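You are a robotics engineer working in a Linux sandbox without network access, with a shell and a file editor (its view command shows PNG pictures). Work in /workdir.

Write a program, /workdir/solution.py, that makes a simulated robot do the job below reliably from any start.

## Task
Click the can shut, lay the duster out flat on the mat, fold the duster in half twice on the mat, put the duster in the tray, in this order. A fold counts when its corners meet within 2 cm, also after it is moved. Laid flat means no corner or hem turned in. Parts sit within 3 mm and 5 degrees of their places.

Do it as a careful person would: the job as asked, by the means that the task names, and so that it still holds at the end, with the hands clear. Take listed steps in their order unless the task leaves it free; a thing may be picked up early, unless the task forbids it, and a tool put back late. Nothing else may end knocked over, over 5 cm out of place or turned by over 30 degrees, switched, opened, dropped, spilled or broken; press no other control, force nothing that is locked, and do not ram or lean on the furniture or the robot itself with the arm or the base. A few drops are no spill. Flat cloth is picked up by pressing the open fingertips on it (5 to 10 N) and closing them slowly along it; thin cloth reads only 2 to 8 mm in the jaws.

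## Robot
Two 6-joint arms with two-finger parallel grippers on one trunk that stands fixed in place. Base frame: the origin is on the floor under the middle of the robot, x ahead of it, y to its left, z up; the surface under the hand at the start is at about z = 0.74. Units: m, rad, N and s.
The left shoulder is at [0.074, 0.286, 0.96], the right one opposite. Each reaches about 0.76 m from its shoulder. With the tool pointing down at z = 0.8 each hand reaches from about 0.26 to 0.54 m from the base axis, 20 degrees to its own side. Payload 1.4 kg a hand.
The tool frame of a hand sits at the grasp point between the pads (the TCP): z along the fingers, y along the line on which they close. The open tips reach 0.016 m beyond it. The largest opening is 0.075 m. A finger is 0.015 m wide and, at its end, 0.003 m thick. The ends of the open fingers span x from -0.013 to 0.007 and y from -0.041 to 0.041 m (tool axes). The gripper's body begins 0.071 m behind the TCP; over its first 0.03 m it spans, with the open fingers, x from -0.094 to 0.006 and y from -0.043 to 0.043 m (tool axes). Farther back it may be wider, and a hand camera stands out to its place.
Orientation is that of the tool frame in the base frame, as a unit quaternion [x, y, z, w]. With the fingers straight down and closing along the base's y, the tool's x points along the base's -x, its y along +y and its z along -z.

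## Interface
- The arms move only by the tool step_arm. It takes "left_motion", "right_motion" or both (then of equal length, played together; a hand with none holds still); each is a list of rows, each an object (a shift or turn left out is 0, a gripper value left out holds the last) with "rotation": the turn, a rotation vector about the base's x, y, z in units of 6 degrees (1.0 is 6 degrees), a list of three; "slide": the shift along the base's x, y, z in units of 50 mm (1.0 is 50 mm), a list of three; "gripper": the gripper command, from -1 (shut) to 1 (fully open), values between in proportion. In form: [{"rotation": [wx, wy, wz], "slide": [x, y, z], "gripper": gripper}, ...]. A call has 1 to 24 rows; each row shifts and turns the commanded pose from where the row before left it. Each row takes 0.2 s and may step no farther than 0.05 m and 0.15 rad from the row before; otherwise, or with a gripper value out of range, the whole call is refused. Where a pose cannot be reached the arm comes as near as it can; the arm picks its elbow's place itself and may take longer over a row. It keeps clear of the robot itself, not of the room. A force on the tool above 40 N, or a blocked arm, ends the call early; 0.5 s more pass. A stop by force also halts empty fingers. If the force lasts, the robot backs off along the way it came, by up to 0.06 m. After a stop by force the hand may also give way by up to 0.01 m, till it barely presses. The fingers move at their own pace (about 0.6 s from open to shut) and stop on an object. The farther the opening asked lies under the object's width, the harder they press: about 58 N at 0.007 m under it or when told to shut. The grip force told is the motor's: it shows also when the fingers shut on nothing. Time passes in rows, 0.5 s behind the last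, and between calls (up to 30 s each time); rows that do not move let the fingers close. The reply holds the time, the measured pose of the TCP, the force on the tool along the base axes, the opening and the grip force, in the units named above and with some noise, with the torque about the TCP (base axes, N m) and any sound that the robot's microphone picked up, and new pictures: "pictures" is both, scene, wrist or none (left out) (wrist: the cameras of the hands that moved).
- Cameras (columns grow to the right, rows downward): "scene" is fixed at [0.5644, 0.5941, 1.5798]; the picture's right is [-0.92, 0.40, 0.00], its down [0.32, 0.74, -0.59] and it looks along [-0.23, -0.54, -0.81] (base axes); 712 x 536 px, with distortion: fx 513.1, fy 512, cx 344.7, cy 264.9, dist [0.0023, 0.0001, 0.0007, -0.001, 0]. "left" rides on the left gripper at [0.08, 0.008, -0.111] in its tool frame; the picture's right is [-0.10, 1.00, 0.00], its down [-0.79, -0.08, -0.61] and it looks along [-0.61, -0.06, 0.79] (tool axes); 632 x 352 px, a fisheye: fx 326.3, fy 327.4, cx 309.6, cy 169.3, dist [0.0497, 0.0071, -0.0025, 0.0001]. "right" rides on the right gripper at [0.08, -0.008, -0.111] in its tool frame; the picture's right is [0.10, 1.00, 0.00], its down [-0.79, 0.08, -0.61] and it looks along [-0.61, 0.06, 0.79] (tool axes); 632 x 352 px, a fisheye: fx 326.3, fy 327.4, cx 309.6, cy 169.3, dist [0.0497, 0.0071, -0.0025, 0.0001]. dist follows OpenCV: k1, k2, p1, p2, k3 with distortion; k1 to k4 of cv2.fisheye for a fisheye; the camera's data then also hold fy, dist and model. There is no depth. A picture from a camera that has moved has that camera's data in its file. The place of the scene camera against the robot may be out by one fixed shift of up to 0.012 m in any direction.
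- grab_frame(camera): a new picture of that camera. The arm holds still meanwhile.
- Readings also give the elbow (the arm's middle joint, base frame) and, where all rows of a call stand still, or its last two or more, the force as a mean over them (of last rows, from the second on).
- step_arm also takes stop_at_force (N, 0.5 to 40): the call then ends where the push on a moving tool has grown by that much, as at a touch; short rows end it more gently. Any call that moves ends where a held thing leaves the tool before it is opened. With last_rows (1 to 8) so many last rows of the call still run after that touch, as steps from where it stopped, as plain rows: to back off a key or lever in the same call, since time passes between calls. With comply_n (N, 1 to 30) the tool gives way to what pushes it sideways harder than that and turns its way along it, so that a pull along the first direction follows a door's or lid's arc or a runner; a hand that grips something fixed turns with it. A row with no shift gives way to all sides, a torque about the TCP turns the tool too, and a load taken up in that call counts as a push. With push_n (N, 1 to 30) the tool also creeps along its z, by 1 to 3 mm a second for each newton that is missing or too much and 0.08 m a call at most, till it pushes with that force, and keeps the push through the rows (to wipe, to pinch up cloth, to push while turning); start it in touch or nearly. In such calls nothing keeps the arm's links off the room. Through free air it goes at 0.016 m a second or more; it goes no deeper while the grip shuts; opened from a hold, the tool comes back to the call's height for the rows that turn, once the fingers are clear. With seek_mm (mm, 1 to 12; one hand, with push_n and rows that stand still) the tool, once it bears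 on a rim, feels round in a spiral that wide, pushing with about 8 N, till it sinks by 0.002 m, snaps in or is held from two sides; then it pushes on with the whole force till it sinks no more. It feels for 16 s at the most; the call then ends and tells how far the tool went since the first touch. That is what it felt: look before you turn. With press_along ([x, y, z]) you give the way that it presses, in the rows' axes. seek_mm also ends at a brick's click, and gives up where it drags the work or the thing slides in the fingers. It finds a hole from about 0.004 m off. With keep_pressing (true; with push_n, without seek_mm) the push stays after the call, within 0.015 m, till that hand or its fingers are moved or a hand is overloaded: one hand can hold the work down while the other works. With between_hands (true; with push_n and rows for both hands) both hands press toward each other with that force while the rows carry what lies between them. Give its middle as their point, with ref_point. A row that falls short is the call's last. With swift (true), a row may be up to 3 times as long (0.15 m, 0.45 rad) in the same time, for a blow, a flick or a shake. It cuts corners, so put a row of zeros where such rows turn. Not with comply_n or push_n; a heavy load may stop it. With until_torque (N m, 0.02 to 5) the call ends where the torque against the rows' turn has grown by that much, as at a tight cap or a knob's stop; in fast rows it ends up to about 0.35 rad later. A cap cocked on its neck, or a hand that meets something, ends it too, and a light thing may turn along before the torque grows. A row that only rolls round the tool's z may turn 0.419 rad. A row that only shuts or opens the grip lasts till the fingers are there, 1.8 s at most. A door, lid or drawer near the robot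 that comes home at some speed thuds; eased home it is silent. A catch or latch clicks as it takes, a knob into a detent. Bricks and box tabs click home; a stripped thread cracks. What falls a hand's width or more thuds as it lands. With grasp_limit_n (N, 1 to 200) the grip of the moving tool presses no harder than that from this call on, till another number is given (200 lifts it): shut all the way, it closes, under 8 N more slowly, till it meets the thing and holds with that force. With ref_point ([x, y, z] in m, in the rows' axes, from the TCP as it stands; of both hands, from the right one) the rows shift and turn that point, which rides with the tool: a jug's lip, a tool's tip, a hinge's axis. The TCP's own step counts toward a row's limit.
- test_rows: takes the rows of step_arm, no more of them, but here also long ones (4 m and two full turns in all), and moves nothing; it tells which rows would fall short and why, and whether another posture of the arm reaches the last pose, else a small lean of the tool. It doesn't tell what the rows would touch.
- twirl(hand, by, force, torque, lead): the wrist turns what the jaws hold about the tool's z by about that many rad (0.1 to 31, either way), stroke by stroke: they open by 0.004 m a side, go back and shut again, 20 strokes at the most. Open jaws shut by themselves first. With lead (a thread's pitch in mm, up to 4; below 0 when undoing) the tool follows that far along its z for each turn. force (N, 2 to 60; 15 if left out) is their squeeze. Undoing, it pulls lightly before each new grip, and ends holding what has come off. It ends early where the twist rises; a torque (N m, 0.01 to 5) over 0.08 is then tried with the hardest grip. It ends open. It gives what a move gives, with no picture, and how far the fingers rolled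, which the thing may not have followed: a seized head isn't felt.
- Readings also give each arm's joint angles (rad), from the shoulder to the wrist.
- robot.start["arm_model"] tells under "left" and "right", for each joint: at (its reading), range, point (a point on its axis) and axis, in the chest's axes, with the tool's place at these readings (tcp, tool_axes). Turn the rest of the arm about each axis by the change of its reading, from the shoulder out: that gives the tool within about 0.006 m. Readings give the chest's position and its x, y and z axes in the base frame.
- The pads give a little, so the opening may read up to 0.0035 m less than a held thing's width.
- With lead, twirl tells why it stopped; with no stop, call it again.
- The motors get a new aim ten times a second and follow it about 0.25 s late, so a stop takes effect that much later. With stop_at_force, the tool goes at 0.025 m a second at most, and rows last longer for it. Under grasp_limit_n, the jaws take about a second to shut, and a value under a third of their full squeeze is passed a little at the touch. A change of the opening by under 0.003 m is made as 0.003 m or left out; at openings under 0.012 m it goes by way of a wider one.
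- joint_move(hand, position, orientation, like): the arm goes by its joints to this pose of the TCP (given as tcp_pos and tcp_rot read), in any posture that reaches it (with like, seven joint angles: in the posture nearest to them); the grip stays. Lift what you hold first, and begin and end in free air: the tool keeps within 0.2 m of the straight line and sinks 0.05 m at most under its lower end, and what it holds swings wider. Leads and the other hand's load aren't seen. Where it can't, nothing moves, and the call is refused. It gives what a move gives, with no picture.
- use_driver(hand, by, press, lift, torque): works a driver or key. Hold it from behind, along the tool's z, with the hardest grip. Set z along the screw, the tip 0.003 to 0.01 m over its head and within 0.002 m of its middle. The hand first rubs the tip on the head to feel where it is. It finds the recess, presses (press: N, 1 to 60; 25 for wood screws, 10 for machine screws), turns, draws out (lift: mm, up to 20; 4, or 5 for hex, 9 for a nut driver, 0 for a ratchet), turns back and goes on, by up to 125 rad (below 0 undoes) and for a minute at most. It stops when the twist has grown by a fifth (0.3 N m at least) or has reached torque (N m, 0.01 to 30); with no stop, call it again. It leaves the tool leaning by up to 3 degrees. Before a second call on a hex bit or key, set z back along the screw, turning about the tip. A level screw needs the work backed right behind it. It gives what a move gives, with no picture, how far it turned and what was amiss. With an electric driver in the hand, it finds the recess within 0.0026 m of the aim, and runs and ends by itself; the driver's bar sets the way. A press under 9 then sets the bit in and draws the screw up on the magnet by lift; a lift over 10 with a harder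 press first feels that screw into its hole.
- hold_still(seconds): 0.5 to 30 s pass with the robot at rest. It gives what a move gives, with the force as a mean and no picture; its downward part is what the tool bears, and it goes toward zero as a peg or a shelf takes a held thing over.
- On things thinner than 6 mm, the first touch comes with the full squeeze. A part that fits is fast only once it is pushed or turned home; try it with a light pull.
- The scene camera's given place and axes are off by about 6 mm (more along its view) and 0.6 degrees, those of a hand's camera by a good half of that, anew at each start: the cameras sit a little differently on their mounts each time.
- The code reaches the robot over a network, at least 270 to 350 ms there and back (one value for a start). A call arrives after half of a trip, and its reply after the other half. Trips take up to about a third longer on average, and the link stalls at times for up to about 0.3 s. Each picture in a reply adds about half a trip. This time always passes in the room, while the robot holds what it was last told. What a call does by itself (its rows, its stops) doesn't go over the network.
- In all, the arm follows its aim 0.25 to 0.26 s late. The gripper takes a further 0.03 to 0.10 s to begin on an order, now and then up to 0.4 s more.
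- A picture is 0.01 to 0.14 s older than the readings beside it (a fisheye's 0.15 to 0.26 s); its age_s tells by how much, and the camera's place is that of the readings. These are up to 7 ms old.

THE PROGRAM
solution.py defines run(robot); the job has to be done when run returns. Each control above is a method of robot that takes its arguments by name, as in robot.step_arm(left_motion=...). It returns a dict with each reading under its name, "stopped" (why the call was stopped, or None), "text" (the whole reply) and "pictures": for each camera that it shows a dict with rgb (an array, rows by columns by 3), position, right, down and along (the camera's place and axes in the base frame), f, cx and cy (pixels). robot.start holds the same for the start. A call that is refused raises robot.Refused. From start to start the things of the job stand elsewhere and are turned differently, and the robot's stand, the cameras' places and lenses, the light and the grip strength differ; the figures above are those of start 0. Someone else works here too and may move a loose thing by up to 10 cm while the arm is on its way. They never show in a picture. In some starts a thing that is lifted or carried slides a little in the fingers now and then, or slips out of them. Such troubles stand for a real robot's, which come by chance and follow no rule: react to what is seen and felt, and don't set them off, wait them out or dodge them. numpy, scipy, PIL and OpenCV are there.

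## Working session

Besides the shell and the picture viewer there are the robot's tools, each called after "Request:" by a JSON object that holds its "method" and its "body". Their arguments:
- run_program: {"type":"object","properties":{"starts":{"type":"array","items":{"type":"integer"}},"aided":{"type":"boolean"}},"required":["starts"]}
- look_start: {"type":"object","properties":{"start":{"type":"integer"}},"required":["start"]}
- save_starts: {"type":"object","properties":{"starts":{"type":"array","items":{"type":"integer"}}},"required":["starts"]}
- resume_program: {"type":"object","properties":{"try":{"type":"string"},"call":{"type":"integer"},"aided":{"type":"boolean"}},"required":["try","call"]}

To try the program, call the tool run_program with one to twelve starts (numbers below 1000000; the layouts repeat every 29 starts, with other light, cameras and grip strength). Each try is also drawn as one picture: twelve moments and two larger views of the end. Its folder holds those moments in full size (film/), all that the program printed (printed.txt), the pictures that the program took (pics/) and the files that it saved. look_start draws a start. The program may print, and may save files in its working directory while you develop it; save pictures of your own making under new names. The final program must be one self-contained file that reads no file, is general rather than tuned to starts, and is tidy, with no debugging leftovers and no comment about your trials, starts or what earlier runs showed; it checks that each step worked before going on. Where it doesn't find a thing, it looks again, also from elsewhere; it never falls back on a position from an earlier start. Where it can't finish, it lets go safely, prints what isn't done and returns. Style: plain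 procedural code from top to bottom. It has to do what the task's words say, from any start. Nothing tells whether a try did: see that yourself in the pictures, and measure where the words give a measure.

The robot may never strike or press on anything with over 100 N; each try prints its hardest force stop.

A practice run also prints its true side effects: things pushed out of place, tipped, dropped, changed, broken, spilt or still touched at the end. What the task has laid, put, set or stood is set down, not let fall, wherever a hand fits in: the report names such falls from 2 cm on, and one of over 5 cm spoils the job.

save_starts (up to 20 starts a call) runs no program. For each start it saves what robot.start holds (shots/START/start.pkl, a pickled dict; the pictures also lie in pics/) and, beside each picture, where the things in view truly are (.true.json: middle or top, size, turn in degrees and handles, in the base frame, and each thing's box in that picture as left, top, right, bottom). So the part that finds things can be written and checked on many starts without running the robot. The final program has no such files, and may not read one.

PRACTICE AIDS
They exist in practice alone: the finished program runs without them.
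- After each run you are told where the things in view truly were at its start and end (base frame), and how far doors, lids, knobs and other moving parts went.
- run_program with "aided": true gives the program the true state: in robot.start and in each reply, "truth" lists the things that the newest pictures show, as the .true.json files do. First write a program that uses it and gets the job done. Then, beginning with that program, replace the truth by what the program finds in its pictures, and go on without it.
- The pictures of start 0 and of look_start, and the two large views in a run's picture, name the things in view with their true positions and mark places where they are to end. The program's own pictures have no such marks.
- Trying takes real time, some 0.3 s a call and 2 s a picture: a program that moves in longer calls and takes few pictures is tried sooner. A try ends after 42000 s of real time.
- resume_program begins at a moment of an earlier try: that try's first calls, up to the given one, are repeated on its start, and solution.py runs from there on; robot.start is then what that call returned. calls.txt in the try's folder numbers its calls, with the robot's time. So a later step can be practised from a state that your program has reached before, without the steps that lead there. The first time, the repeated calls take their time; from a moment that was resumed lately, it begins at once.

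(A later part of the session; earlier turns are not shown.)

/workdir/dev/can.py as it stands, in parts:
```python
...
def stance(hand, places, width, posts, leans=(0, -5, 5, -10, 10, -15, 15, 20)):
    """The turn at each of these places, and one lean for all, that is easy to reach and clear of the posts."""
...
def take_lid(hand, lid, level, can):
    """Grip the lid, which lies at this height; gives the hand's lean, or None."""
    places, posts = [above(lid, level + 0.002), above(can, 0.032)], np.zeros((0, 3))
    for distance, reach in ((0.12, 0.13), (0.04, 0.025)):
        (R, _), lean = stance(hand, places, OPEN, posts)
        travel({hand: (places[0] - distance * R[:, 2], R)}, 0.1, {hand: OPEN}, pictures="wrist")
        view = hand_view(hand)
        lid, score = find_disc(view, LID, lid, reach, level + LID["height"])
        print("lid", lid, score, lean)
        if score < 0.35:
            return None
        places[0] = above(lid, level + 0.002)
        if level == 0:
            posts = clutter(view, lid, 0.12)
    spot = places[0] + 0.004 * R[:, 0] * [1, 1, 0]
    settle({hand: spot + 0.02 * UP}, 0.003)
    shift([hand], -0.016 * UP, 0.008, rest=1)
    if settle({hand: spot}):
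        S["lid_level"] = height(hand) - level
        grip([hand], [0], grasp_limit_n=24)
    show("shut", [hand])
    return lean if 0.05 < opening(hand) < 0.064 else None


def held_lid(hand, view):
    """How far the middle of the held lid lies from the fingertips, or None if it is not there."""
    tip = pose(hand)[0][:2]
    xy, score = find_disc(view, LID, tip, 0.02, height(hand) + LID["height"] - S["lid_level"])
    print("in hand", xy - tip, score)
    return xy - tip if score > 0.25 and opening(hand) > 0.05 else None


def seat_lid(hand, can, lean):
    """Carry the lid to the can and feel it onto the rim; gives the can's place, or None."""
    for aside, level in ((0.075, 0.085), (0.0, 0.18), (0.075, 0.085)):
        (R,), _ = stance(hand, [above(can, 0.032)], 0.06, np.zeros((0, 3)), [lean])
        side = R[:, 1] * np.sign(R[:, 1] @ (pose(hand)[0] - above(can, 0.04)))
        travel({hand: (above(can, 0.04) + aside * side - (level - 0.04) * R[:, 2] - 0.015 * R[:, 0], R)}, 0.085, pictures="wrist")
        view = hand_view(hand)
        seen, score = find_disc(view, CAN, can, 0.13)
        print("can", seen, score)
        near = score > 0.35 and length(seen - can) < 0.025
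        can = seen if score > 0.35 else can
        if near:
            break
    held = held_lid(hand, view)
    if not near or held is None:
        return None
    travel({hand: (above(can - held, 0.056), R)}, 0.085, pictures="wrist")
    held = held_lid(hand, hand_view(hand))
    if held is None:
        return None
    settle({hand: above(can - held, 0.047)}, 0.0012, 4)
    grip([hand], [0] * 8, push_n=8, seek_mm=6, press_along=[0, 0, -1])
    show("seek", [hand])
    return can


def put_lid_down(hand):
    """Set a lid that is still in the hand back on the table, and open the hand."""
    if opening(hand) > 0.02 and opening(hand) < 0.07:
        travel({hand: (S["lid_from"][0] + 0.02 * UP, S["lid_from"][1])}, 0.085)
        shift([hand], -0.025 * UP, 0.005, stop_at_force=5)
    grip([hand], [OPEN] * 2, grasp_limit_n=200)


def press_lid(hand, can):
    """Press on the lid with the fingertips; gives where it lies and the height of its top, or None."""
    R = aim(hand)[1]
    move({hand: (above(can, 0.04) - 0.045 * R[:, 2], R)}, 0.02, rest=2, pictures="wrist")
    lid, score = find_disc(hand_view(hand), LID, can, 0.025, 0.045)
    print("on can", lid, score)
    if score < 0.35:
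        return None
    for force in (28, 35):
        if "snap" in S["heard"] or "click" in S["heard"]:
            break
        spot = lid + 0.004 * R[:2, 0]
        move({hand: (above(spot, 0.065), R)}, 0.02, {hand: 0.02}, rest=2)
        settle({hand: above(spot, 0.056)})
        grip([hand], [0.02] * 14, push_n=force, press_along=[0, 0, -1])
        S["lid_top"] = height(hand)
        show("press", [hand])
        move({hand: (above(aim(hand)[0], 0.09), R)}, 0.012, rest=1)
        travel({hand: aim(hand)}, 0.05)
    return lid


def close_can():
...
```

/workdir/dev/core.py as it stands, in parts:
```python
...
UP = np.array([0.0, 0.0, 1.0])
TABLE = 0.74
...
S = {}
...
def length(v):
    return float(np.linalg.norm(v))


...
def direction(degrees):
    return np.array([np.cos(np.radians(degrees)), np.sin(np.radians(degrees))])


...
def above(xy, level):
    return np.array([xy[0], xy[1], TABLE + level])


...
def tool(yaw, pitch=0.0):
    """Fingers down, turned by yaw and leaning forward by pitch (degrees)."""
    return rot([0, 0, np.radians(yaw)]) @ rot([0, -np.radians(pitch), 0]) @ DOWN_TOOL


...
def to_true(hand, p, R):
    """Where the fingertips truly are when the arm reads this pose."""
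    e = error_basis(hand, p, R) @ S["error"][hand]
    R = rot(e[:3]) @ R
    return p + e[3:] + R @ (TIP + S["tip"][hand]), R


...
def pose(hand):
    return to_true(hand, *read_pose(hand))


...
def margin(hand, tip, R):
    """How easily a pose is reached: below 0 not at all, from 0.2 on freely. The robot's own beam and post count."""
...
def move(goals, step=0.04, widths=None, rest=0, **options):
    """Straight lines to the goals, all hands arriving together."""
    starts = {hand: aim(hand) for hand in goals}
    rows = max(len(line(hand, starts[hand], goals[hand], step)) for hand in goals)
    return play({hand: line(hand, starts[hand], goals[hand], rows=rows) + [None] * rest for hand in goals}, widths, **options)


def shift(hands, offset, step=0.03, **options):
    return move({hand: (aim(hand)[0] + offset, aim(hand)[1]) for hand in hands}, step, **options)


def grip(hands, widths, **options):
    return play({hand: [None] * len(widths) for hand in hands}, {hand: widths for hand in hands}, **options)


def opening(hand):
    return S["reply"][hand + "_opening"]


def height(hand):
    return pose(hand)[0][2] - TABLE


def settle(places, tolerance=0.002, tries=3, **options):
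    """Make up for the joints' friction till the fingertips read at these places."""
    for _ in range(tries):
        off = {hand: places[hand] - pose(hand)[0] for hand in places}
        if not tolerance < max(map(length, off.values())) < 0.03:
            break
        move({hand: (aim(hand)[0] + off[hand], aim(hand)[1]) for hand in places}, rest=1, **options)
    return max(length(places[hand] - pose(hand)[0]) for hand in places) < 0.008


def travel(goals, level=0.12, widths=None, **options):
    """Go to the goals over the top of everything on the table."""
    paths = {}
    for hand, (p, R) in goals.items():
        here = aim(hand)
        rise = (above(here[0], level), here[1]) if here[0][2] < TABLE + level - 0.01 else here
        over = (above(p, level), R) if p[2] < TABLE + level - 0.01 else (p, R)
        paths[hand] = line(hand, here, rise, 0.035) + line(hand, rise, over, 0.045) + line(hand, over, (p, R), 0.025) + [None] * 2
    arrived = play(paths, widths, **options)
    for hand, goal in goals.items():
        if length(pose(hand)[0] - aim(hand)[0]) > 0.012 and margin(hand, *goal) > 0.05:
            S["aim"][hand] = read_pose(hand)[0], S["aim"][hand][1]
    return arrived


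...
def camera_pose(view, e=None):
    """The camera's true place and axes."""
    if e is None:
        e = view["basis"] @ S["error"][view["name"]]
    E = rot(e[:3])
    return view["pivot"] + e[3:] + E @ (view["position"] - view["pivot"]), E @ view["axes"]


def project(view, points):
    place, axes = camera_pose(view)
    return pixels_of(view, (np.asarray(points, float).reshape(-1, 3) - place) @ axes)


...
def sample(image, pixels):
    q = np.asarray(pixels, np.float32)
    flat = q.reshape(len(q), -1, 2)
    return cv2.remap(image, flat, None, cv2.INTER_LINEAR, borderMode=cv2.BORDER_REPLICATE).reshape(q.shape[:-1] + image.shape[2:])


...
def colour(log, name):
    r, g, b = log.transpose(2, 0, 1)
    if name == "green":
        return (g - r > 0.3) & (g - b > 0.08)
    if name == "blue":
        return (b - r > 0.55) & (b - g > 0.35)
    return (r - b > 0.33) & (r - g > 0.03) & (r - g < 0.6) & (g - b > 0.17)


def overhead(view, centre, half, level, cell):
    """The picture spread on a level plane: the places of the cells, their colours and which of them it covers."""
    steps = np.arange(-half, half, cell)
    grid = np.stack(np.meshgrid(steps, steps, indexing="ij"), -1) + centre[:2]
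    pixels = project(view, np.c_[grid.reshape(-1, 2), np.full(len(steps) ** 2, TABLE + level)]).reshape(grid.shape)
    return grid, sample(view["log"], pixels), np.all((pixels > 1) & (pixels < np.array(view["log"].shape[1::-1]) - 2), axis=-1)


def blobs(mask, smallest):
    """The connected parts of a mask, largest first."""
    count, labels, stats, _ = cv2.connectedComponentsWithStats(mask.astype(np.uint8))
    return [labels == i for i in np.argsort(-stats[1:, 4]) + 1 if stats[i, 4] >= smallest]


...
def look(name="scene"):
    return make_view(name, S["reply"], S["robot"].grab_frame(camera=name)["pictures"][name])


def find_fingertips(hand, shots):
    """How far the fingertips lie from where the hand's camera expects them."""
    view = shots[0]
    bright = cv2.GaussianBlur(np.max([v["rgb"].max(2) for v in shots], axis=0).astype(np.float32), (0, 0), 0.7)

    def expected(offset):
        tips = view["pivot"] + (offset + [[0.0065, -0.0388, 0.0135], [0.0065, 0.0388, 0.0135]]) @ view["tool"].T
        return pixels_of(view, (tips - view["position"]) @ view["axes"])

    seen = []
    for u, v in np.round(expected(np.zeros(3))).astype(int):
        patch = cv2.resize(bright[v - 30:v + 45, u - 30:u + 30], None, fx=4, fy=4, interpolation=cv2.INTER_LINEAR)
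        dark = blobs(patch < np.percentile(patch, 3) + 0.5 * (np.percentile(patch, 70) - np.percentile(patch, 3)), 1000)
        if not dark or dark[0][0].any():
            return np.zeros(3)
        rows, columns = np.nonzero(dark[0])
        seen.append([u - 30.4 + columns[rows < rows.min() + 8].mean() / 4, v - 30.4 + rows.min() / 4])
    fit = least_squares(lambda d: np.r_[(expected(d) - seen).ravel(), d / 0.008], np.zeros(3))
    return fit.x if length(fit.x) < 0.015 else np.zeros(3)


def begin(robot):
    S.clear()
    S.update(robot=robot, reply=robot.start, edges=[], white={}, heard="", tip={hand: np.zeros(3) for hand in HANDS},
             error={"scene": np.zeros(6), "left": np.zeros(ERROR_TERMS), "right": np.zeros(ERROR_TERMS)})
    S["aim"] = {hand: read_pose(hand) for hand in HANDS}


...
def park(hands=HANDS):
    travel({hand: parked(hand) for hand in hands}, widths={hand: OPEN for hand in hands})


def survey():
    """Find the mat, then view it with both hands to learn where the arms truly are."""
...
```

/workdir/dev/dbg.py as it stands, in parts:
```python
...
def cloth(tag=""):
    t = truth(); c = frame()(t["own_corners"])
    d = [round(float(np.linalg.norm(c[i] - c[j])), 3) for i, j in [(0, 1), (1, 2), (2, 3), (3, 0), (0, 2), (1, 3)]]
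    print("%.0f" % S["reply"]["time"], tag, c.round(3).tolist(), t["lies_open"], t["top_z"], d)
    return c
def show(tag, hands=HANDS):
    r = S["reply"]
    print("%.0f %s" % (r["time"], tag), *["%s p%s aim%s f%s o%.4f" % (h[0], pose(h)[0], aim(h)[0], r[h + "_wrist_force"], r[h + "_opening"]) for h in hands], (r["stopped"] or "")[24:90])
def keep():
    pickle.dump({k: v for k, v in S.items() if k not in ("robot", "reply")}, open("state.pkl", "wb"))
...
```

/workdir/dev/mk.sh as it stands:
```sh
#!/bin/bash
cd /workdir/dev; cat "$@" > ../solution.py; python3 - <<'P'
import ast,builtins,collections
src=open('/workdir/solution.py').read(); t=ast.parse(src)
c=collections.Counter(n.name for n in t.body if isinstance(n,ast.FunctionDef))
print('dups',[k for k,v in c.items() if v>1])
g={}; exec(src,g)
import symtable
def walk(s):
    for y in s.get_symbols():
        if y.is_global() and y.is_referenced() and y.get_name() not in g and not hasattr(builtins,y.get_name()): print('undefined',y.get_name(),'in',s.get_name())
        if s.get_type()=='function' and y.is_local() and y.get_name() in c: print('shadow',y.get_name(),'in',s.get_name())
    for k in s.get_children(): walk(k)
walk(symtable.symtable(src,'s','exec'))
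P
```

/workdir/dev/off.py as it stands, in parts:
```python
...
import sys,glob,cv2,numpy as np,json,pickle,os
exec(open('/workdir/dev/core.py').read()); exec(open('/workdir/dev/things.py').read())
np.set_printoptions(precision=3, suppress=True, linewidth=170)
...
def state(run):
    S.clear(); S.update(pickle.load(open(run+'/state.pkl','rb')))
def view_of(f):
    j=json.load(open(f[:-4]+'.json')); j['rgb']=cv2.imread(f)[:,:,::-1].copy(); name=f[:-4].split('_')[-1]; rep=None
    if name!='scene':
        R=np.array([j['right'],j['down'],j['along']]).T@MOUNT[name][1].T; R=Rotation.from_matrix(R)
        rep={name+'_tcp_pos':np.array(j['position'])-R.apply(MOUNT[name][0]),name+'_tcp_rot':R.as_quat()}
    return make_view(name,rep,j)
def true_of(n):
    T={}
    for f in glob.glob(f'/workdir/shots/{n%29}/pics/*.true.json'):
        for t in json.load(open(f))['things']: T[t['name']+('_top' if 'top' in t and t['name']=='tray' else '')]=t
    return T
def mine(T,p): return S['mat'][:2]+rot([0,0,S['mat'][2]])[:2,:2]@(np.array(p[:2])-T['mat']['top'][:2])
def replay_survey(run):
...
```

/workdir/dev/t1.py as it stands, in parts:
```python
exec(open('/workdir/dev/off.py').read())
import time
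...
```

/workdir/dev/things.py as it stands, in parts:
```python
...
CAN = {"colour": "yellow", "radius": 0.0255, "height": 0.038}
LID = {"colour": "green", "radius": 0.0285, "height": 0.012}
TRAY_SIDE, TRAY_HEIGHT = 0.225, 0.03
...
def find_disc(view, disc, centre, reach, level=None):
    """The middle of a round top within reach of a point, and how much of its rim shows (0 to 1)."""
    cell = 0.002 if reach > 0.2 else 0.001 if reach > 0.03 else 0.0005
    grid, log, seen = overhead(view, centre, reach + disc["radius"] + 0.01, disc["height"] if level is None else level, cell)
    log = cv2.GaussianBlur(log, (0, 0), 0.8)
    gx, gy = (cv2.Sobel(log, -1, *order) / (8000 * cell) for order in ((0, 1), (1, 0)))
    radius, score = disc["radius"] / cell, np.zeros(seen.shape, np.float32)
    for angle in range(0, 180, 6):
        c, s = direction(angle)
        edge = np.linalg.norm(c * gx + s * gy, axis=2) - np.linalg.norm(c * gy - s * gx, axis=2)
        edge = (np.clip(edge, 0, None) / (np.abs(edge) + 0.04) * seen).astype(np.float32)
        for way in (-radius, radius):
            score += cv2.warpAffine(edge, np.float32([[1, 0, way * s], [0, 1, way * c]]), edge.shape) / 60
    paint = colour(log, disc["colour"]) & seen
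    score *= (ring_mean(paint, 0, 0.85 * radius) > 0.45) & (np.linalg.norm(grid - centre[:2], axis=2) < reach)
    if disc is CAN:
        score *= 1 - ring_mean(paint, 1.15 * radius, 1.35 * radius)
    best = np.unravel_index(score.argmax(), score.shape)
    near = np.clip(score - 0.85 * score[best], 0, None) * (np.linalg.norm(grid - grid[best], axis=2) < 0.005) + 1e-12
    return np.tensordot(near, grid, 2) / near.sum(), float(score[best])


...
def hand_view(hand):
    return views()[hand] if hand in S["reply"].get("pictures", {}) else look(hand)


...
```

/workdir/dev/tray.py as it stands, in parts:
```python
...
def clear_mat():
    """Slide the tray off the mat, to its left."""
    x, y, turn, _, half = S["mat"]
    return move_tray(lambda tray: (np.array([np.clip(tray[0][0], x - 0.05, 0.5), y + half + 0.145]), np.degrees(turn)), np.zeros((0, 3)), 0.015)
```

View /workdir/tmp/a.png

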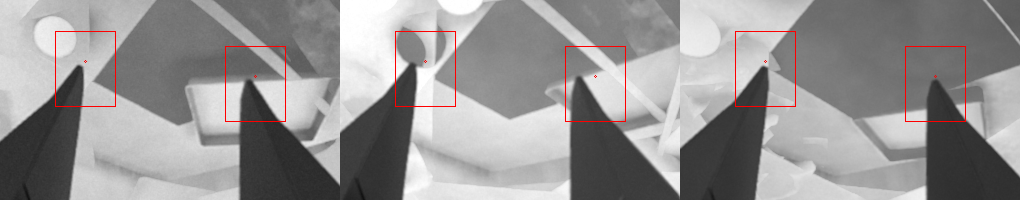

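```bash
cd /workdir/dev; python3 - <<'E'
s=open('core.py').read()
s=s.replace('''    bright = cv2.GaussianBlur(np.max([v["rgb"].max(2) for v in shots], axis=0).astype(np.float32), (0, 0), 0.7)
''','''    bright = np.max([2.5 * np.exp(v["log"].max(2)) - 1.5 * np.exp(v["log"].min(2)) for v in shots], axis=0)
''')
s=s.replace('''        dark = blobs(patch < np.percentile(patch, 3) + 0.5 * (np.percentile(patch, 70) - np.percentile(patch, 3)), 1000)
''','''        dark = blobs(patch < 0.6 * np.percentile(patch, 5) + 0.4 * np.percentile(patch, 50), 1000)
''')
open('core.py','w').write(s)
s=open('things.py').read()
s=s.replace('''    grid, log, seen = overhead(view, centre, reach + disc["radius"] + 0.01, disc["height"] if level is None else level, cell)
    log = cv2.GaussianBlur(log, (0, 0), 0.8)
''','''    level, place = level or disc["height"], camera_pose(view)[0]
    grid, log, seen = overhead(view, centre, reach + disc["radius"] + 0.02, level, cell)
    log = cv2.GaussianBlur(log, (0, 0), 0.8)
    toward, drop = (place[:2] - centre[:2]) / cell, disc["height"] / (place[2] - TABLE - level + disc["height"])
''')
s=s.replace('''        for way in (-radius, radius):
            score += cv2.warpAffine(edge, np.float32([[1, 0, way * s], [0, 1, way * c]]), edge.shape) / 60
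    paint = colour(log, disc["colour"]) & seen
''','''        for spoke in (radius * direction(angle), -radius * direction(angle)):
            foot = reach < 0.03 and (toward - spoke) @ spoke > 0
            rims = [(spoke, 0.4), (spoke + drop * (toward - spoke), 0.6)] if foot else [(spoke, 1.0)]
            for (x, y), weight in rims:
                score += weight / 60 * cv2.warpAffine(edge, np.float32([[1, 0, -y], [0, 1, -x]]), edge.shape)
    paint = colour(log, disc["colour"]) & seen
''')
s=s.replace('"colour": "green"','"colour": "greenish"')
open('things.py','w').write(s)
s=open('core.py').read()
s=s.replace('''    if name == "blue":''','''    if name == "greenish":
        return (g - r > 0.08) & (g - b > 0.06)
    if name == "blue":''')
open('core.py','w').write(s)
E
python3 - <<'E'
exec(open('/workdir/dev/off.py').read())
for r in sorted(glob.glob('../runs/02[23]_start*')+glob.glob('../runs/017_start*')):
    sh=replay_survey(r); print(r[8:],S['tip']['left'],S['tip']['right'],end=' ')
    if '017' not in r:
        for f in sorted(glob.glob(r+'/pics/*right.png'))[5:]:
            v=view_of(f); tip,R=to_true('right',v['pivot'],v['tool'])
            xy,s=find_disc(v,LID,tip[:2],0.02,tip[2]-TABLE+0.011)
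            if s>0.4: print(os.path.basename(f)[:3],(R[:2,:2].T@(xy-tip[:2])*1000).round(1),'%.2f'%s,end=' ')
    print()
r='../runs/023_start28'; replay_survey(r); v=view_of(r+'/pics/012_right.png'); print(find_disc(v,LID,np.array([.21,-.29]),.13))
E
cat t1.py
```

```text
017_start10 [ 0.002  0.003 -0.002] [ 0.001 -0.001 -0.001] 
017_start11 [-0.002 -0.001 -0.001] [ 0.004  0.001 -0.005] 
017_start12 [-0.003  0.    -0.001] [-0.003 -0.001  0.002] 
017_start13 [ 0.002  0.001 -0.005] [ 0.006 -0.001 -0.009] 
017_start14 [ 0.002  0.002 -0.002] [-0.002 -0.007  0.002] 
017_start15 [0.002 0.001 0.   ] [-0.001 -0.001  0.005] 
017_start8 [ 0.004  0.006 -0.007] [ 0.001 -0.002 -0.006] 
017_start9 [-0.002 -0.001  0.003] [ 0.     0.001 -0.007] 
022_start0 [ 0.    -0.002  0.004] [-0.006  0.    -0.002] 022 [-1.6  0.6] 0.75 030 [-1.7  0.1] 0.72 031 [-2.7  0.1] 0.65 
022_start15 [0.002 0.001 0.   ] [-0.001 -0.001  0.005] 022 [-3.4  0.4] 0.86 026 [-4.   0.3] 0.65 027 [-8.   0.4] 0.51 
022_start28 [ 0.    -0.     0.004] [ 0.002 -0.003 -0.002] 
023_start14 [ 0.002  0.002 -0.002] [-0.002 -0.007  0.002] 025 [0.5 0.3] 0.84 026 [6.3 0.2] 0.61 036 [13.2 12.1] 0.43 
023_start16 [-0.003  0.001  0.002] [-0.002  0.001  0.001] 020 [-2.1  0.5] 0.81 021 [-2.2  0.4] 0.79 028 [11.6 -3.4] 0.44 
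023_start2 [-0.003  0.001  0.004] [-0.002 -0.003 -0.001] 020 [-1.2  0.1] 0.86 021 [-1.1  0.2] 0.87 031 [16.  6.] 0.48 
023_start21 [ 0.001  0.003 -0.001] [-0.005  0.     0.003] 025 [-3.3  0.3] 0.83 026 [-3.5  0.3] 0.76 036 [ 14.4 -10.5] 0.47 
023_start28 [ 0.    -0.     0.004] [ 0.002 -0.003 -0.002] 
023_start7 [0.    0.001 0.005] [-0.001 -0.    -0.003] 020 [15.1  6.9] 0.42 027 [-1.3  0.7] 0.73 028 [-1.5  0.5] 0.67 038 [18.7  2.5] 0.42 
(array([ 0.203, -0.29 ]), 0.6518598794937134)
exec(open('/workdir/dev/off.py').read())
import time
for run in sorted(glob.glob('/workdir/runs/015*')+glob.glob('/workdir/runs/017*')):
    state(run); n=int(run.split('start')[-1]); T=true_of(n)
    v=view_of(sorted(glob.glob(run+'/pics/*scene.png'))[1]); c=S['mat'][:2]+[0,-0.2]; t=time.time()
    a,sa=find_disc(v,CAN,c,0.4); b,sb=find_disc(v,LID,c,0.4); tr=find_tray(v)
    print(n,'can',(a-mine(T,T['wax can']['centre']))*1000,'%.2f'%sa,'lid',(b-mine(T,T['wax can lid']['centre']))*1000,'%.2f'%sb,'tray',tr and ((tr[0]-mine(T,T['tray']['centre']))*1000,round(wrap(tr[1]-T['tray']['yaw'],90),1)),'%.1fs'%(time.time()-t))
```

```bash
cd /workdir/dev; python3 - <<'E'
s=open('can.py').read()
old=s[s.index("def held_lid("):s.index("def put_lid_down(")]
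new='''def seat_lid(hand, can, lean):
    """Carry the lid to the can and feel it down over the rim; gives the can's place, or None."""
    aside, level, width = 0.075, 0.085, 6
    for _ in range(6):
        (R,), _ = stance(hand, [above(can, 0.032)], 0.06, np.zeros((0, 3)), [lean])
        side = R[:, 1] * np.sign(R[:, 1] @ (S["lid_from"][0] - above(can, 0.04)))
        travel({hand: (above(can, 0.04) + aside * side - (level - 0.04) * R[:, 2] - 0.015 * R[:, 0], R)}, 0.085, pictures="wrist")
        view, tip = hand_view(hand), pose(hand)[0][:2]
        lid, rim = find_disc(view, LID, tip, 0.02, height(hand) + LID["height"] - S["lid_level"])
        if rim < 0.3 or opening(hand) < 0.05:
            return None
        seen, rim = find_disc(view, CAN, can, 0.13)
        print("can", seen, rim, lid - tip)
        ready = rim > 0.35 and length(seen - can) < 0.025 and aside > 0
        can, aside, level = (seen, 0.075, 0.085) if rim > 0.35 else (can, 0.0, 0.18)
        if ready:
            spot = tip + find_disc(view, CAN, can, 0.01)[0] - lid
            travel({hand: (above(spot, 0.056), R)}, 0.085)
            settle({hand: above(spot, 0.047)}, 0.0012, 4)
            grip([hand], [0] * 8, push_n=8, seek_mm=width, press_along=[0, 0, -1])
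            show("seek", [hand])
            if height(hand) - S["lid_level"] < 0.035 or width > 8:
                return can
            width += 2
    return None


'''
s=s.replace(old,new).replace("for force in (28, 35):","for off in (0.004, -0.006):").replace("lid + 0.004 * R[:2, 0]\n        move","lid + off * R[:2, 0]\n        move").replace("push_n=force","push_n=30")
open('can.py','w').write(s)
E
cat > e17.py <<'E'
def run(robot):
    begin(robot); survey()
    print('CAN',close_can(),S['heard']); park()
    print('TRAY',clear_mat(),S.get('tray_home'),S['tray']); look(); keep(); print(S['reply']['time'])
E
sed -i '/print("lid", lid, score, lean)/d; /show("shut", \[hand\])/d; /print("on can"/d' can.py; sed -i '/print("tray", tray/d; /show("wall"/d; /show("slid"/d' tray.py
./mk.sh core.py things.py can.py tray.py dbg.py e17.py
```

```text
dups []
```

Request:
{"method": "run_program", "body": {"starts": [0,3,5,8,11,14,19,28], "aided": true}}

```text
start 0: the program ran to its end; ended at 111 s after 48 calls; force stops 0; side effects: none; picture: runs/024_start0/film.png
truly, at the start (base frame, m): wax can middle [0.321, -0.156, 0.759], turned -100.0 degrees; wax can lid middle [0.328, -0.326, 0.746], turned 99.0 degrees; duster middle [0.478, -0.141, 0.76], its own corners [[0.409, -0.117, 0.741], [0.409, -0.22, 0.752], [0.515, -0.112, 0.741], [0.473, -0.033, 0.742]], 24% lying open; mat top [0.41, 0.055, 0.74], turned -90.0 degrees; tray top [0.426, 0.296, 0.744], turned -91.0 degrees; crayon middle [0.321, -0.411, 0.748], turned -20.0 degrees; tray middle [0.426, 0.296, 0.755], turned -91.0 degrees
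truly, at the end (base frame, m): wax can middle [0.321, -0.156, 0.759], turned -100.0 degrees; wax can lid middle [0.321, -0.156, 0.777], turned 119.0 degrees; duster middle [0.478, -0.141, 0.76], its own corners [[0.409, -0.117, 0.741], [0.409, -0.22, 0.752], [0.515, -0.112, 0.741], [0.473, -0.033, 0.742]], 24% lying open; mat top [0.41, 0.055, 0.74], turned -90.0 degrees; tray top [0.431, 0.374, 0.744], turned -91.0 degrees; crayon middle [0.321, -0.411, 0.748], turned -20.0 degrees; tray middle [0.431, 0.374, 0.755], turned -91.0 degrees; blue shorts middle [0.425, -0.675, 0.766], its own corners (two of the hem, then the upper outer ends) [[0.453, -0.598, 0.741], [0.461, -0.775, 0.741], [0.42, -0.664, 0.761], [0.45, -0.655, 0.768]], the middle of its top edge [0.465, -0.604, 0.765], 21% lying open
can [ 0.318 -0.154] 0.8120189309120178 [0.002 0.002]
68 seek r p[ 0.317 -0.158  0.771] aim[ 0.318 -0.157  0.761] f[-1.6, 2.3, 7.5] o0.0577 
80 press r p[ 0.319 -0.156  0.782] aim[ 0.305 -0.154  0.744] f[-3.2, -0.3, 29.4] o0.0204 
CAN True snap
TRAY True (array([0.428, 0.294]), -0.3472401329365868) (array([0.432, 0.372]), 0.0)
110.2

start 3: the program ran to its end; ended at 87 s after 41 calls; force stops 0; side effects: none; picture: runs/024_start3/film.png
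truly, at the start (base frame, m): wax can middle [0.362, -0.187, 0.759], turned 17.0 degrees; wax can lid middle [0.356, -0.28, 0.746], turned -136.0 degrees; duster middle [0.559, -0.236, 0.758], its own corners [[0.5, -0.213, 0.741], [0.478, -0.297, 0.766], [0.6, -0.203, 0.744], [0.575, -0.129, 0.743]], 25% lying open; mat top [0.46, 0.005, 0.74], turned -90.0 degrees; tray top [0.404, 0.27, 0.744], turned -84.0 degrees; crayon middle [0.371, -0.461, 0.748], turned -20.0 degrees; tray middle [0.404, 0.27, 0.755], turned -84.0 degrees
truly, at the end (base frame, m): wax can middle [0.362, -0.187, 0.759], turned 17.0 degrees; wax can lid middle [0.362, -0.187, 0.777], turned -120.0 degrees; duster middle [0.559, -0.236, 0.758], its own corners [[0.5, -0.213, 0.741], [0.478, -0.297, 0.766], [0.6, -0.203, 0.744], [0.575, -0.129, 0.743]], 25% lying open; mat top [0.46, 0.005, 0.74], turned -90.0 degrees; tray top [0.413, 0.32, 0.744], turned -90.0 degrees; crayon middle [0.371, -0.461, 0.748], turned -20.0 degrees; tray middle [0.413, 0.32, 0.755], turned -90.0 degrees
can [ 0.358 -0.186] 0.8824778199195862 [0.005 0.003]
45 seek r p[ 0.356 -0.188  0.772] aim[ 0.356 -0.188  0.772] f[1.2, 0.6, 3.5] o0.0575 hand): it sank and bears again, or is held from two sides; the com
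57 press r p[ 0.353 -0.189  0.78 ] aim[ 0.352 -0.189  0.743] f[-2.8, -2.1, 28.7] o0.0199 
CAN True snap
TRAY True (array([0.402, 0.263]), 5.628511494440698) (array([0.408, 0.318]), 0.0)
85.6

start 5: the program ran to its end; ended at 113 s after 45 calls; force stops 0; side effects: none; picture: runs/024_start5/film.png
truly, at the start (base frame, m): wax can middle [0.385, -0.018, 0.759], turned 49.0 degrees; wax can lid middle [0.328, -0.136, 0.746], turned 102.0 degrees; duster middle [0.566, -0.032, 0.761], its own corners [[0.52, 0.029, 0.741], [0.477, -0.042, 0.762], [0.624, -0.02, 0.742], [0.635, 0.037, 0.754]], 22% lying open; mat top [0.46, 0.205, 0.74], turned -90.0 degrees; tray top [0.529, 0.399, 0.744], turned -69.0 degrees; crayon middle [0.371, -0.261, 0.748], turned -20.0 degrees; tray middle [0.529, 0.399, 0.755], turned -69.0 degrees
truly, at the end (base frame, m): wax can middle [0.384, -0.018, 0.759], turned 49.0 degrees; wax can lid middle [0.384, -0.018, 0.777], turned 111.0 degrees; duster middle [0.566, -0.032, 0.761], its own corners [[0.52, 0.029, 0.741], [0.477, -0.042, 0.762], [0.624, -0.02, 0.742], [0.635, 0.037, 0.754]], 22% lying open; mat top [0.46, 0.205, 0.74], turned -90.0 degrees; tray top [0.503, 0.521, 0.744], turned -90.0 degrees; crayon middle [0.371, -0.261, 0.748], turned -20.0 degrees; blue shorts middle [0.475, -0.525, 0.766], its own corners (two of the hem, then the upper outer ends) [[0.503, -0.448, 0.741], [0.511, -0.625, 0.741], [0.47, -0.514, 0.761], [0.5, -0.505, 0.768]], the middle of its top edge [0.515, -0.454, 0.765], 21% lying open; tray middle [0.503, 0.521, 0.755], turned -90.0 degrees
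can [ 0.391 -0.018] 0.7565399408340454 [0.003 0.003]
65 seek r p[ 0.39  -0.022  0.77 ] aim[ 0.387 -0.026  0.76 ] f[0.5, 2.9, 10.5] o0.0575 
78 press r p[ 0.385 -0.02   0.781] aim[ 0.377 -0.017  0.744] f[-0.1, 0.4, 20.5] o0.0200 
CAN True snap
TRAY True (array([0.528, 0.406]), 20.496678970516204) (array([0.499, 0.534]), 0.0)
111.7

start 8: the program ran to its end; ended at 105 s after 42 calls; force stops 0; side effects: none; picture: runs/024_start8/film.png
truly, at the start (base frame, m): wax can middle [0.249, -0.092, 0.759], turned 94.0 degrees; wax can lid middle [0.342, -0.175, 0.746], turned -155.0 degrees; duster middle [0.476, -0.07, 0.758], its own corners [[0.427, -0.064, 0.741], [0.396, -0.138, 0.756], [0.512, -0.035, 0.741], [0.474, 0.038, 0.743]], 24% lying open; mat top [0.41, 0.155, 0.74], turned -90.0 degrees; tray top [0.421, 0.405, 0.744], turned -70.0 degrees; crayon middle [0.321, -0.311, 0.748], turned -20.0 degrees; tray middle [0.421, 0.405, 0.755], turned -70.0 degrees
truly, at the end (base frame, m): wax can middle [0.249, -0.093, 0.759], turned 94.0 degrees; wax can lid middle [0.249, -0.093, 0.777], turned -146.0 degrees; duster middle [0.476, -0.07, 0.758], its own corners [[0.427, -0.064, 0.741], [0.396, -0.138, 0.756], [0.512, -0.035, 0.741], [0.474, 0.038, 0.743]], 24% lying open; mat top [0.41, 0.155, 0.74], turned -90.0 degrees; tray top [0.423, 0.472, 0.744], turned -89.0 degrees; crayon middle [0.321, -0.311, 0.748], turned -20.0 degrees; tray middle [0.423, 0.472, 0.755], turned -89.0 degrees; blue shorts middle [0.425, -0.575, 0.766], its own corners (two of the hem, then the upper outer ends) [[0.453, -0.498, 0.741], [0.461, -0.675, 0.741], [0.42, -0.564, 0.761], [0.45, -0.555, 0.768]], the middle of its top edge [0.465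, -0.504, 0.765], 21% lying open
can [ 0.242 -0.089] 0.7571657299995422 [0.002 0.004]
61 seek r p[ 0.242 -0.092  0.77 ] aim[ 0.237 -0.098  0.76 ] f[-3.6, -1.4, 8.0] o0.0572 
74 press r p[ 0.246 -0.084  0.781] aim[ 0.227 -0.096  0.744] f[-0.5, -1.5, 30.1] o0.0205 
CAN True snap
TRAY True (array([0.417, 0.401]), 19.948466207598184) (array([0.418, 0.471]), 0.9392067790031433)
103.6

start 11: the program ran to its end; ended at 141 s after 62 calls; force stops 0; side effects: none; picture: runs/024_start11/film.png
truly, at the start (base frame, m): wax can middle [0.387, -0.15, 0.759], turned 86.0 degrees; wax can lid middle [0.495, -0.271, 0.746], turned -38.0 degrees; duster middle [0.513, -0.088, 0.757], its own corners [[0.421, -0.098, 0.741], [0.456, -0.155, 0.756], [0.541, -0.003, 0.741], [0.478, -0.008, 0.741]], 22% lying open; mat top [0.46, 0.105, 0.74], turned -90.0 degrees; tray top [0.502, 0.306, 0.744], turned -107.0 degrees; crayon middle [0.371, -0.361, 0.748], turned -20.0 degrees; blue shorts middle [0.475, -0.625, 0.766], its own corners (two of the hem, then the upper outer ends) [[0.503, -0.548, 0.741], [0.511, -0.725, 0.741], [0.47, -0.614, 0.761], [0.5, -0.605, 0.768]], the middle of its top edge [0.515, -0.554, 0.765], 21% lying open; tray middle [0.502, 0.306, 0.755], turned -107.0 degrees
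truly, at the end (base frame, m): wax can middle [0.387, -0.15, 0.759], turned 86.0 degrees; wax can lid middle [0.495, -0.271, 0.746], turned -38.0 degrees; duster middle [0.513, -0.088, 0.757], its own corners [[0.421, -0.098, 0.741], [0.456, -0.155, 0.756], [0.541, -0.003, 0.741], [0.478, -0.008, 0.741]], 22% lying open; mat top [0.46, 0.105, 0.74], turned -90.0 degrees; tray top [0.512, 0.422, 0.744], turned -91.0 degrees; crayon middle [0.371, -0.361, 0.748], turned -20.0 degrees; tray middle [0.512, 0.422, 0.755], turned -91.0 degrees; blue shorts middle [0.475, -0.625, 0.766], its own corners (two of the hem, then the upper outer ends) [[0.503, -0.548, 0.741], [0.511, -0.725, 0.741], [0.47, -0.614, 0.761], [0.5, -0.605, 0.768]], the middle of its top edge [0.515, -0.554, 0.765], 21% lying open
CAN False 
TRAY True (array([0.493, 0.304]), -16.84479207674385) (array([0.503, 0.422]), -1.39715576171875)
139.6

start 14: the program ran to its end; ended at 110 s after 44 calls; force stops 0; side effects: none; picture: runs/024_start14/film.png
truly, at the start (base frame, m): wax can middle [0.288, -0.114, 0.759], turned -30.0 degrees; wax can lid middle [0.381, -0.11, 0.746], turned -24.0 degrees; duster middle [0.557, -0.148, 0.761], its own corners [[0.466, -0.124, 0.741], [0.483, -0.217, 0.752], [0.633, -0.094, 0.741], [0.585, -0.048, 0.758]], 22% lying open; mat top [0.46, 0.105, 0.74], turned -90.0 degrees; tray top [0.396, 0.301, 0.744], turned -91.0 degrees; crayon middle [0.371, -0.361, 0.748], turned -20.0 degrees; tray middle [0.396, 0.301, 0.755], turned -91.0 degrees
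truly, at the end (base frame, m): wax can middle [0.288, -0.115, 0.759], turned -30.0 degrees; wax can lid middle [0.288, -0.115, 0.777], turned -43.0 degrees; duster middle [0.557, -0.148, 0.761], its own corners [[0.466, -0.124, 0.741], [0.483, -0.217, 0.752], [0.633, -0.094, 0.741], [0.585, -0.048, 0.758]], 22% lying open; mat top [0.46, 0.105, 0.74], turned -90.0 degrees; tray top [0.408, 0.427, 0.744], turned -89.0 degrees; crayon middle [0.371, -0.361, 0.748], turned -20.0 degrees; tray middle [0.408, 0.427, 0.755], turned -89.0 degrees; blue shorts middle [0.475, -0.625, 0.766], its own corners (two of the hem, then the upper outer ends) [[0.503, -0.548, 0.741], [0.511, -0.725, 0.741], [0.47, -0.614, 0.761], [0.5, -0.605, 0.768]], the middle of its top edge [0.515, -0.554, 0.765], 21% lying open
can [ 0.287 -0.117] 0.7736381888389587 [0.001 0.001]
64 seek r p[ 0.286 -0.119  0.774] aim[ 0.283 -0.121  0.765] f[-3.0, -0.2, 11.0] o0.0572 
77 press r p[ 0.289 -0.115  0.782] aim[ 0.273 -0.121  0.746] f[-2.4, -1.9, 30.4] o0.0199 
CAN True snap
TRAY True (array([0.393, 0.296]), -0.576679354202008) (array([0.406, 0.421]), 0.0)
108.8

start 19: the program ran to its end; ended at 94 s after 43 calls; force stops 0; side effects: none; picture: runs/024_start19/film.png
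truly, at the start (base frame, m): wax can middle [0.321, -0.241, 0.759], turned -106.0 degrees; wax can lid middle [0.329, -0.331, 0.746], turned -148.0 degrees; duster middle [0.474, -0.296, 0.761], its own corners [[0.412, -0.23, 0.741], [0.376, -0.315, 0.75], [0.533, -0.272, 0.742], [0.533, -0.213, 0.755]], 24% lying open; mat top [0.41, 0.005, 0.74], turned -90.0 degrees; tray top [0.494, 0.267, 0.744], turned -84.0 degrees; crayon middle [0.321, -0.461, 0.748], turned -20.0 degrees; tray middle [0.494, 0.267, 0.755], turned -84.0 degrees
truly, at the end (base frame, m): wax can middle [0.323, -0.24, 0.759], turned -106.0 degrees; wax can lid middle [0.323, -0.24, 0.777], turned -144.0 degrees; duster middle [0.474, -0.296, 0.761], its own corners [[0.412, -0.23, 0.741], [0.376, -0.315, 0.75], [0.533, -0.272, 0.742], [0.533, -0.213, 0.755]], 24% lying open; mat top [0.41, 0.005, 0.74], turned -90.0 degrees; tray top [0.495, 0.322, 0.744], turned -90.0 degrees; crayon middle [0.321, -0.461, 0.748], turned -20.0 degrees; tray middle [0.495, 0.322, 0.755], turned -90.0 degrees; blue shorts middle [0.425, -0.725, 0.766], its own corners (two of the hem, then the upper outer ends) [[0.453, -0.648, 0.741], [0.461, -0.825, 0.741], [0.42, -0.714, 0.761], [0.45, -0.705, 0.768]], the middle of its top edge [0.465, -0.654, 0.765], 21% lying open
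can [ 0.314 -0.24 ] 0.726560652256012 [0.001 0.001]
51 seek r p[ 0.315 -0.241  0.772] aim[ 0.315 -0.241  0.772] f[-0.7, 0.1, 5.2] o0.0575 hand): it sank and bears again, or is held from two sides; the com
62 press r p[ 0.31 -0.24  0.78] aim[ 0.312 -0.239  0.743] f[-5.0, -1.9, 32.0] o0.0200 
CAN True snap
TRAY True (array([0.49 , 0.265]), 6.084622326416965) (array([0.49 , 0.322]), 0.0)
92.5

start 28: the program ran to its end; ended at 105 s after 48 calls; force stops 0; side effects: none; picture: runs/024_start28/film.png
truly, at the start (base frame, m): wax can middle [0.283, -0.196, 0.759], turned -30.0 degrees; wax can lid middle [0.217, -0.286, 0.746], turned 5.0 degrees; duster middle [0.441, -0.258, 0.759], its own corners [[0.388, -0.242, 0.741], [0.371, -0.327, 0.752], [0.492, -0.225, 0.742], [0.449, -0.146, 0.744]], 24% lying open; mat top [0.36, 0.005, 0.74], turned -90.0 degrees; tray top [0.429, 0.245, 0.744], turned -64.0 degrees; crayon middle [0.271, -0.461, 0.748], turned -20.0 degrees; tray middle [0.429, 0.245, 0.755], turned -64.0 degrees
truly, at the end (base frame, m): wax can middle [0.282, -0.196, 0.759], turned -30.0 degrees; wax can lid middle [0.282, -0.196, 0.777], turned 56.0 degrees; duster middle [0.441, -0.258, 0.759], its own corners [[0.388, -0.242, 0.741], [0.371, -0.327, 0.752], [0.492, -0.225, 0.742], [0.449, -0.146, 0.744]], 24% lying open; mat top [0.36, 0.005, 0.74], turned -90.0 degrees; tray top [0.431, 0.318, 0.744], turned -89.0 degrees; crayon middle [0.271, -0.461, 0.748], turned -20.0 degrees; tray middle [0.431, 0.318, 0.755], turned -89.0 degrees; blue shorts middle [0.375, -0.725, 0.766], its own corners (two of the hem, then the upper outer ends) [[0.403, -0.648, 0.741], [0.411, -0.825, 0.741], [0.37, -0.714, 0.761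], [0.4, -0.705, 0.768]], the middle of its top edge [0.415, -0.654, 0.765], 21% lying open
can [ 0.277 -0.197] 0.8274316191673279 [0.001 0.001]
64 seek r p[ 0.277 -0.197  0.776] aim[ 0.277 -0.197  0.776] f[2.3, 0.8, 1.3] o0.0571 hand): it sank and bears again, or is held from two sides; the com
75 press r p[ 0.277 -0.197  0.781] aim[ 0.275 -0.199  0.744] f[5.2, 2.6, 29.2] o0.0205 
CAN True snap
TRAY True (array([0.432, 0.239]), 25.159056933868364) (array([0.429, 0.315]), 0.0)
103.8
```

```bash
cd /workdir/dev; ls ../runs/024_start11/pics | tr '\n' ' '; python3 - <<'E'
exec(open('/workdir/dev/off.py').read())
r='../runs/024_start11'; state(r)
fs=sorted(glob.glob(r+'/pics/*.png')); fs=[f for f in fs if 8<int(os.path.basename(f)[:3])<22]
for f in fs:
    v=view_of(f); print(f[-13:],find_disc(v,LID,np.array([.46,-.1]),.4),find_disc(v,CAN,np.array([.46,-.1]),.4))
ims=[cv2.resize(cv2.imread(f),(420,260)) for f in fs[1:7]]
cv2.imwrite('../tmp/a.png',np.vstack([np.hstack(ims[:3]),np.hstack(ims[3:6])]))
E
```

```text
000_left.json 000_left.png 000_right.json 000_right.png 000_scene.json 000_scene.png 002_scene.json 002_scene.png 003_left.json 003_left.png 003_right.json 003_right.png 004_left.json 004_left.png 004_right.json 004_right.png 006_left.json 006_left.png 006_right.json 006_right.png 007_left.json 007_left.png 007_right.json 007_right.png 010_scene.json 010_scene.png 011_scene.json 011_scene.png 012_right.json 012_right.png 013_right.json 013_right.png 019_scene.json 019_scene.png 020_scene.json 020_scene.png 021_right.json 021_right.png 022_right.json 022_right.png 028_scene.json 028_scene.png 029_scene.json 029_scene.png 030_right.json 030_right.png 031_right.json 031_right.png 037_scene.json 037_scene.png 038_scene.json 038_scene.png 039_right.json 039_right.png 040_right.json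 040_right.png 046_scene.json 046_scene.png 047_scene.json 047_scene.png 048_right.json 048_right.png 049_right.json 049_right.png 055_scene.json 055_scene.png 056_scene.json 056_scene.png 057_right.json 057_right.png 058_right.json 058_right.png 064_scene.json 064_scene.png 078_scene.json 078_scene.png 079_scene.json 079_scene.png 010_scene.png (array([ 0.486, -0.268]), 0.7227734923362732) (array([ 0.378, -0.149]), 0.5191205739974976)
011_scene.png (array([ 0.486, -0.268]), 0.7221508622169495) (array([ 0.378, -0.149]), 0.518507719039917)
012_right.png (array([ 0.485, -0.272]), 0.7415390014648438) (array([ 0.436, -0.128]), 0.21281923353672028)
013_right.png (array([ 0.485, -0.271]), 0.7444459199905396) (array([ 0.435, -0.146]), 0.2260715365409851)
019_scene.png (array([ 0.486, -0.268]), 0.7225318551063538) (array([ 0.378, -0.149]), 0.5204031467437744)
020_scene.png (array([ 0.486, -0.268]), 0.7223942875862122) (array([ 0.378, -0.149]), 0.5202876925468445)
021_right.png (array([ 0.485, -0.271]), 0.7383083701133728) (array([ 0.433, -0.129]), 0.2607472240924835)
```

View /workdir/tmp/a.png

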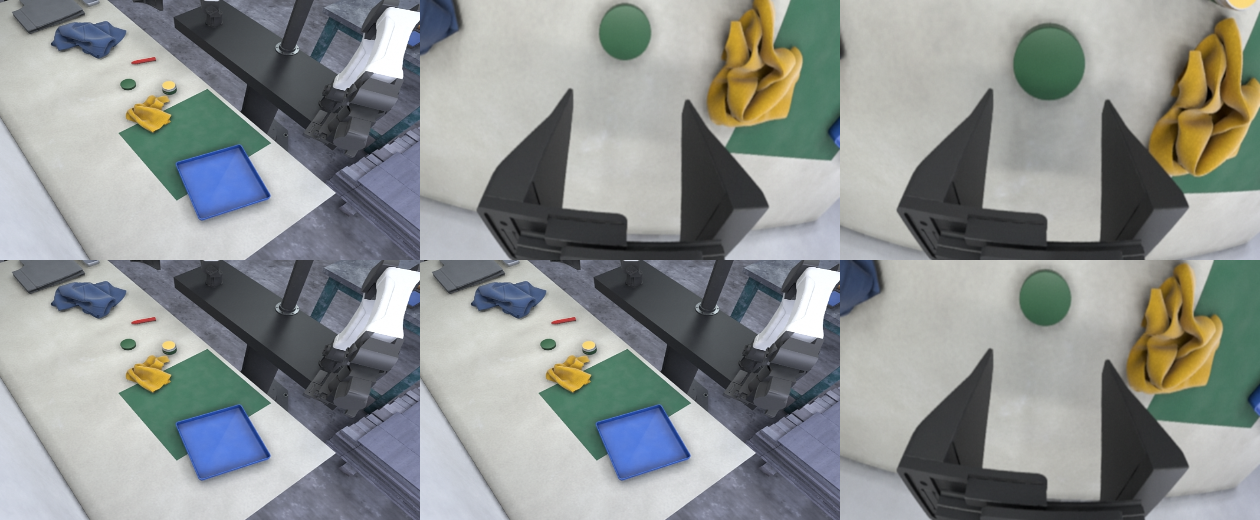

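```bash
cd /workdir/dev; sed -n 9,20p ../runs/024_start11/calls.txt | tr '\n' ';'; python3 - <<'E'
exec(open('/workdir/dev/off.py').read())
r='../runs/024_start11'; state(r)
v=view_of(r+'/pics/013_right.png'); print(find_disc(v,LID,np.array([.485,-.272]),.025,0.012), to_true('right',v['pivot'],v['tool']), S['tip'],S['mat'])
for z in (0.742,0.76):
  print([round(margin('right',[.481,-.271,z],tool(4,p)),2) for p in (0,5,10)])
E
```

```text
9 22.2 s grab_frame;10 26.3 s step_arm;11 29.1 s step_arm;12 31.2 s step_arm;13 32.6 s step_arm;14 36.3 s step_arm;15 36.7 s grab_frame;16 37.8 s grab_frame;17 41.9 s step_arm;18 44.9 s step_arm;19 47.0 s step_arm;20 48.3 s step_arm;(array([ 0.486, -0.27 ]), 0.8822542428970337) (array([ 0.488, -0.271,  0.792]), array([[-0.998, -0.063,  0.017],
       [-0.062,  0.998,  0.013],
       [-0.018,  0.012, -1.   ]])) {'left': array([-0.001, -0.001, -0.002]), 'right': array([ 0.003,  0.001, -0.005])} [ 0.451  0.105 -0.     0.192  0.175]
[np.float64(0.52), np.float64(0.69), np.float64(0.86)]
[np.float64(0.51), np.float64(0.68), np.float64(0.85)]
```

```bash
cd /workdir/dev; python3 - <<'E'
s=open('can.py').read()
old=s[s.index("    settle({hand: spot + 0.02 * UP}, 0.003)"):s.index('        S["lid_level"] = height')]
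s=s.replace(old,"    if lower({hand: (spot, R)}):\n")
open('can.py','w').write(s)
s=open('core.py').read()
s=s.replace('''def travel(''','''def lower(goals, **options):
    """Come down the last few centimetres onto the goals, straight from above."""
    move({hand: (p + 0.02 * UP, R) for hand, (p, R) in goals.items()}, 0.015, rest=1, **options)
    if not settle({hand: p + 0.018 * UP for hand, (p, R) in goals.items()}, 0.003, 2, loose=0.015):
        return False
    return shift(goals, -0.016 * UP, 0.006, rest=1) and settle({hand: p for hand, (p, R) in goals.items()})


def travel(''')
s=s.replace("def settle(places, tolerance=0.002, tries=3, **options):","def settle(places, tolerance=0.002, tries=3, loose=0.008):").replace("for hand in places}, rest=1, **options)","for hand in places}, rest=1)").replace("for hand in places) < 0.008","for hand in places) < loose")
open('core.py','w').write(s)
E
python3 - <<'E'
exec(open('/workdir/dev/off.py').read())
def top(v,c,half,level,size=260):
    g=np.linspace(half,-half,size); X,Y=np.meshgrid(c[0]+g,c[1]+g,indexing='ij')
    px=project(v,np.c_[X.ravel(),Y.ravel(),np.full(X.size,TABLE+level)]).reshape(size,size,2)
    return sample(v['rgb'],px)[:,:,::-1].copy()
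ims=[];ims2=[]
for n in (0,3,5,8,11,14,19,28):
    r=f'../runs/024_start{n}'; state(r); T=true_of(n); c=mine(T,T['duster']['centre'])
    v=view_of(sorted(glob.glob(r+'/pics/*scene.png'))[-1]); im=top(v,c,0.14,0.012)
    for k,p in enumerate(T['duster']['own_corners']):
        q=(0.14-(mine(T,p)-c))/0.28*260; cv2.circle(im,(int(q[1]),int(q[0])),3,(255,0,0)); cv2.putText(im,'%d:%d'%(k,(p[2]-.74)*1000),(int(q[1])+4,int(q[0])),0,.4,(255,0,0))
    ims.append(im)
cv2.imwrite('../tmp/a.png',np.vstack([np.hstack(ims[:4]),np.hstack(ims[4:])]))
E
```

```text
(no output)
```

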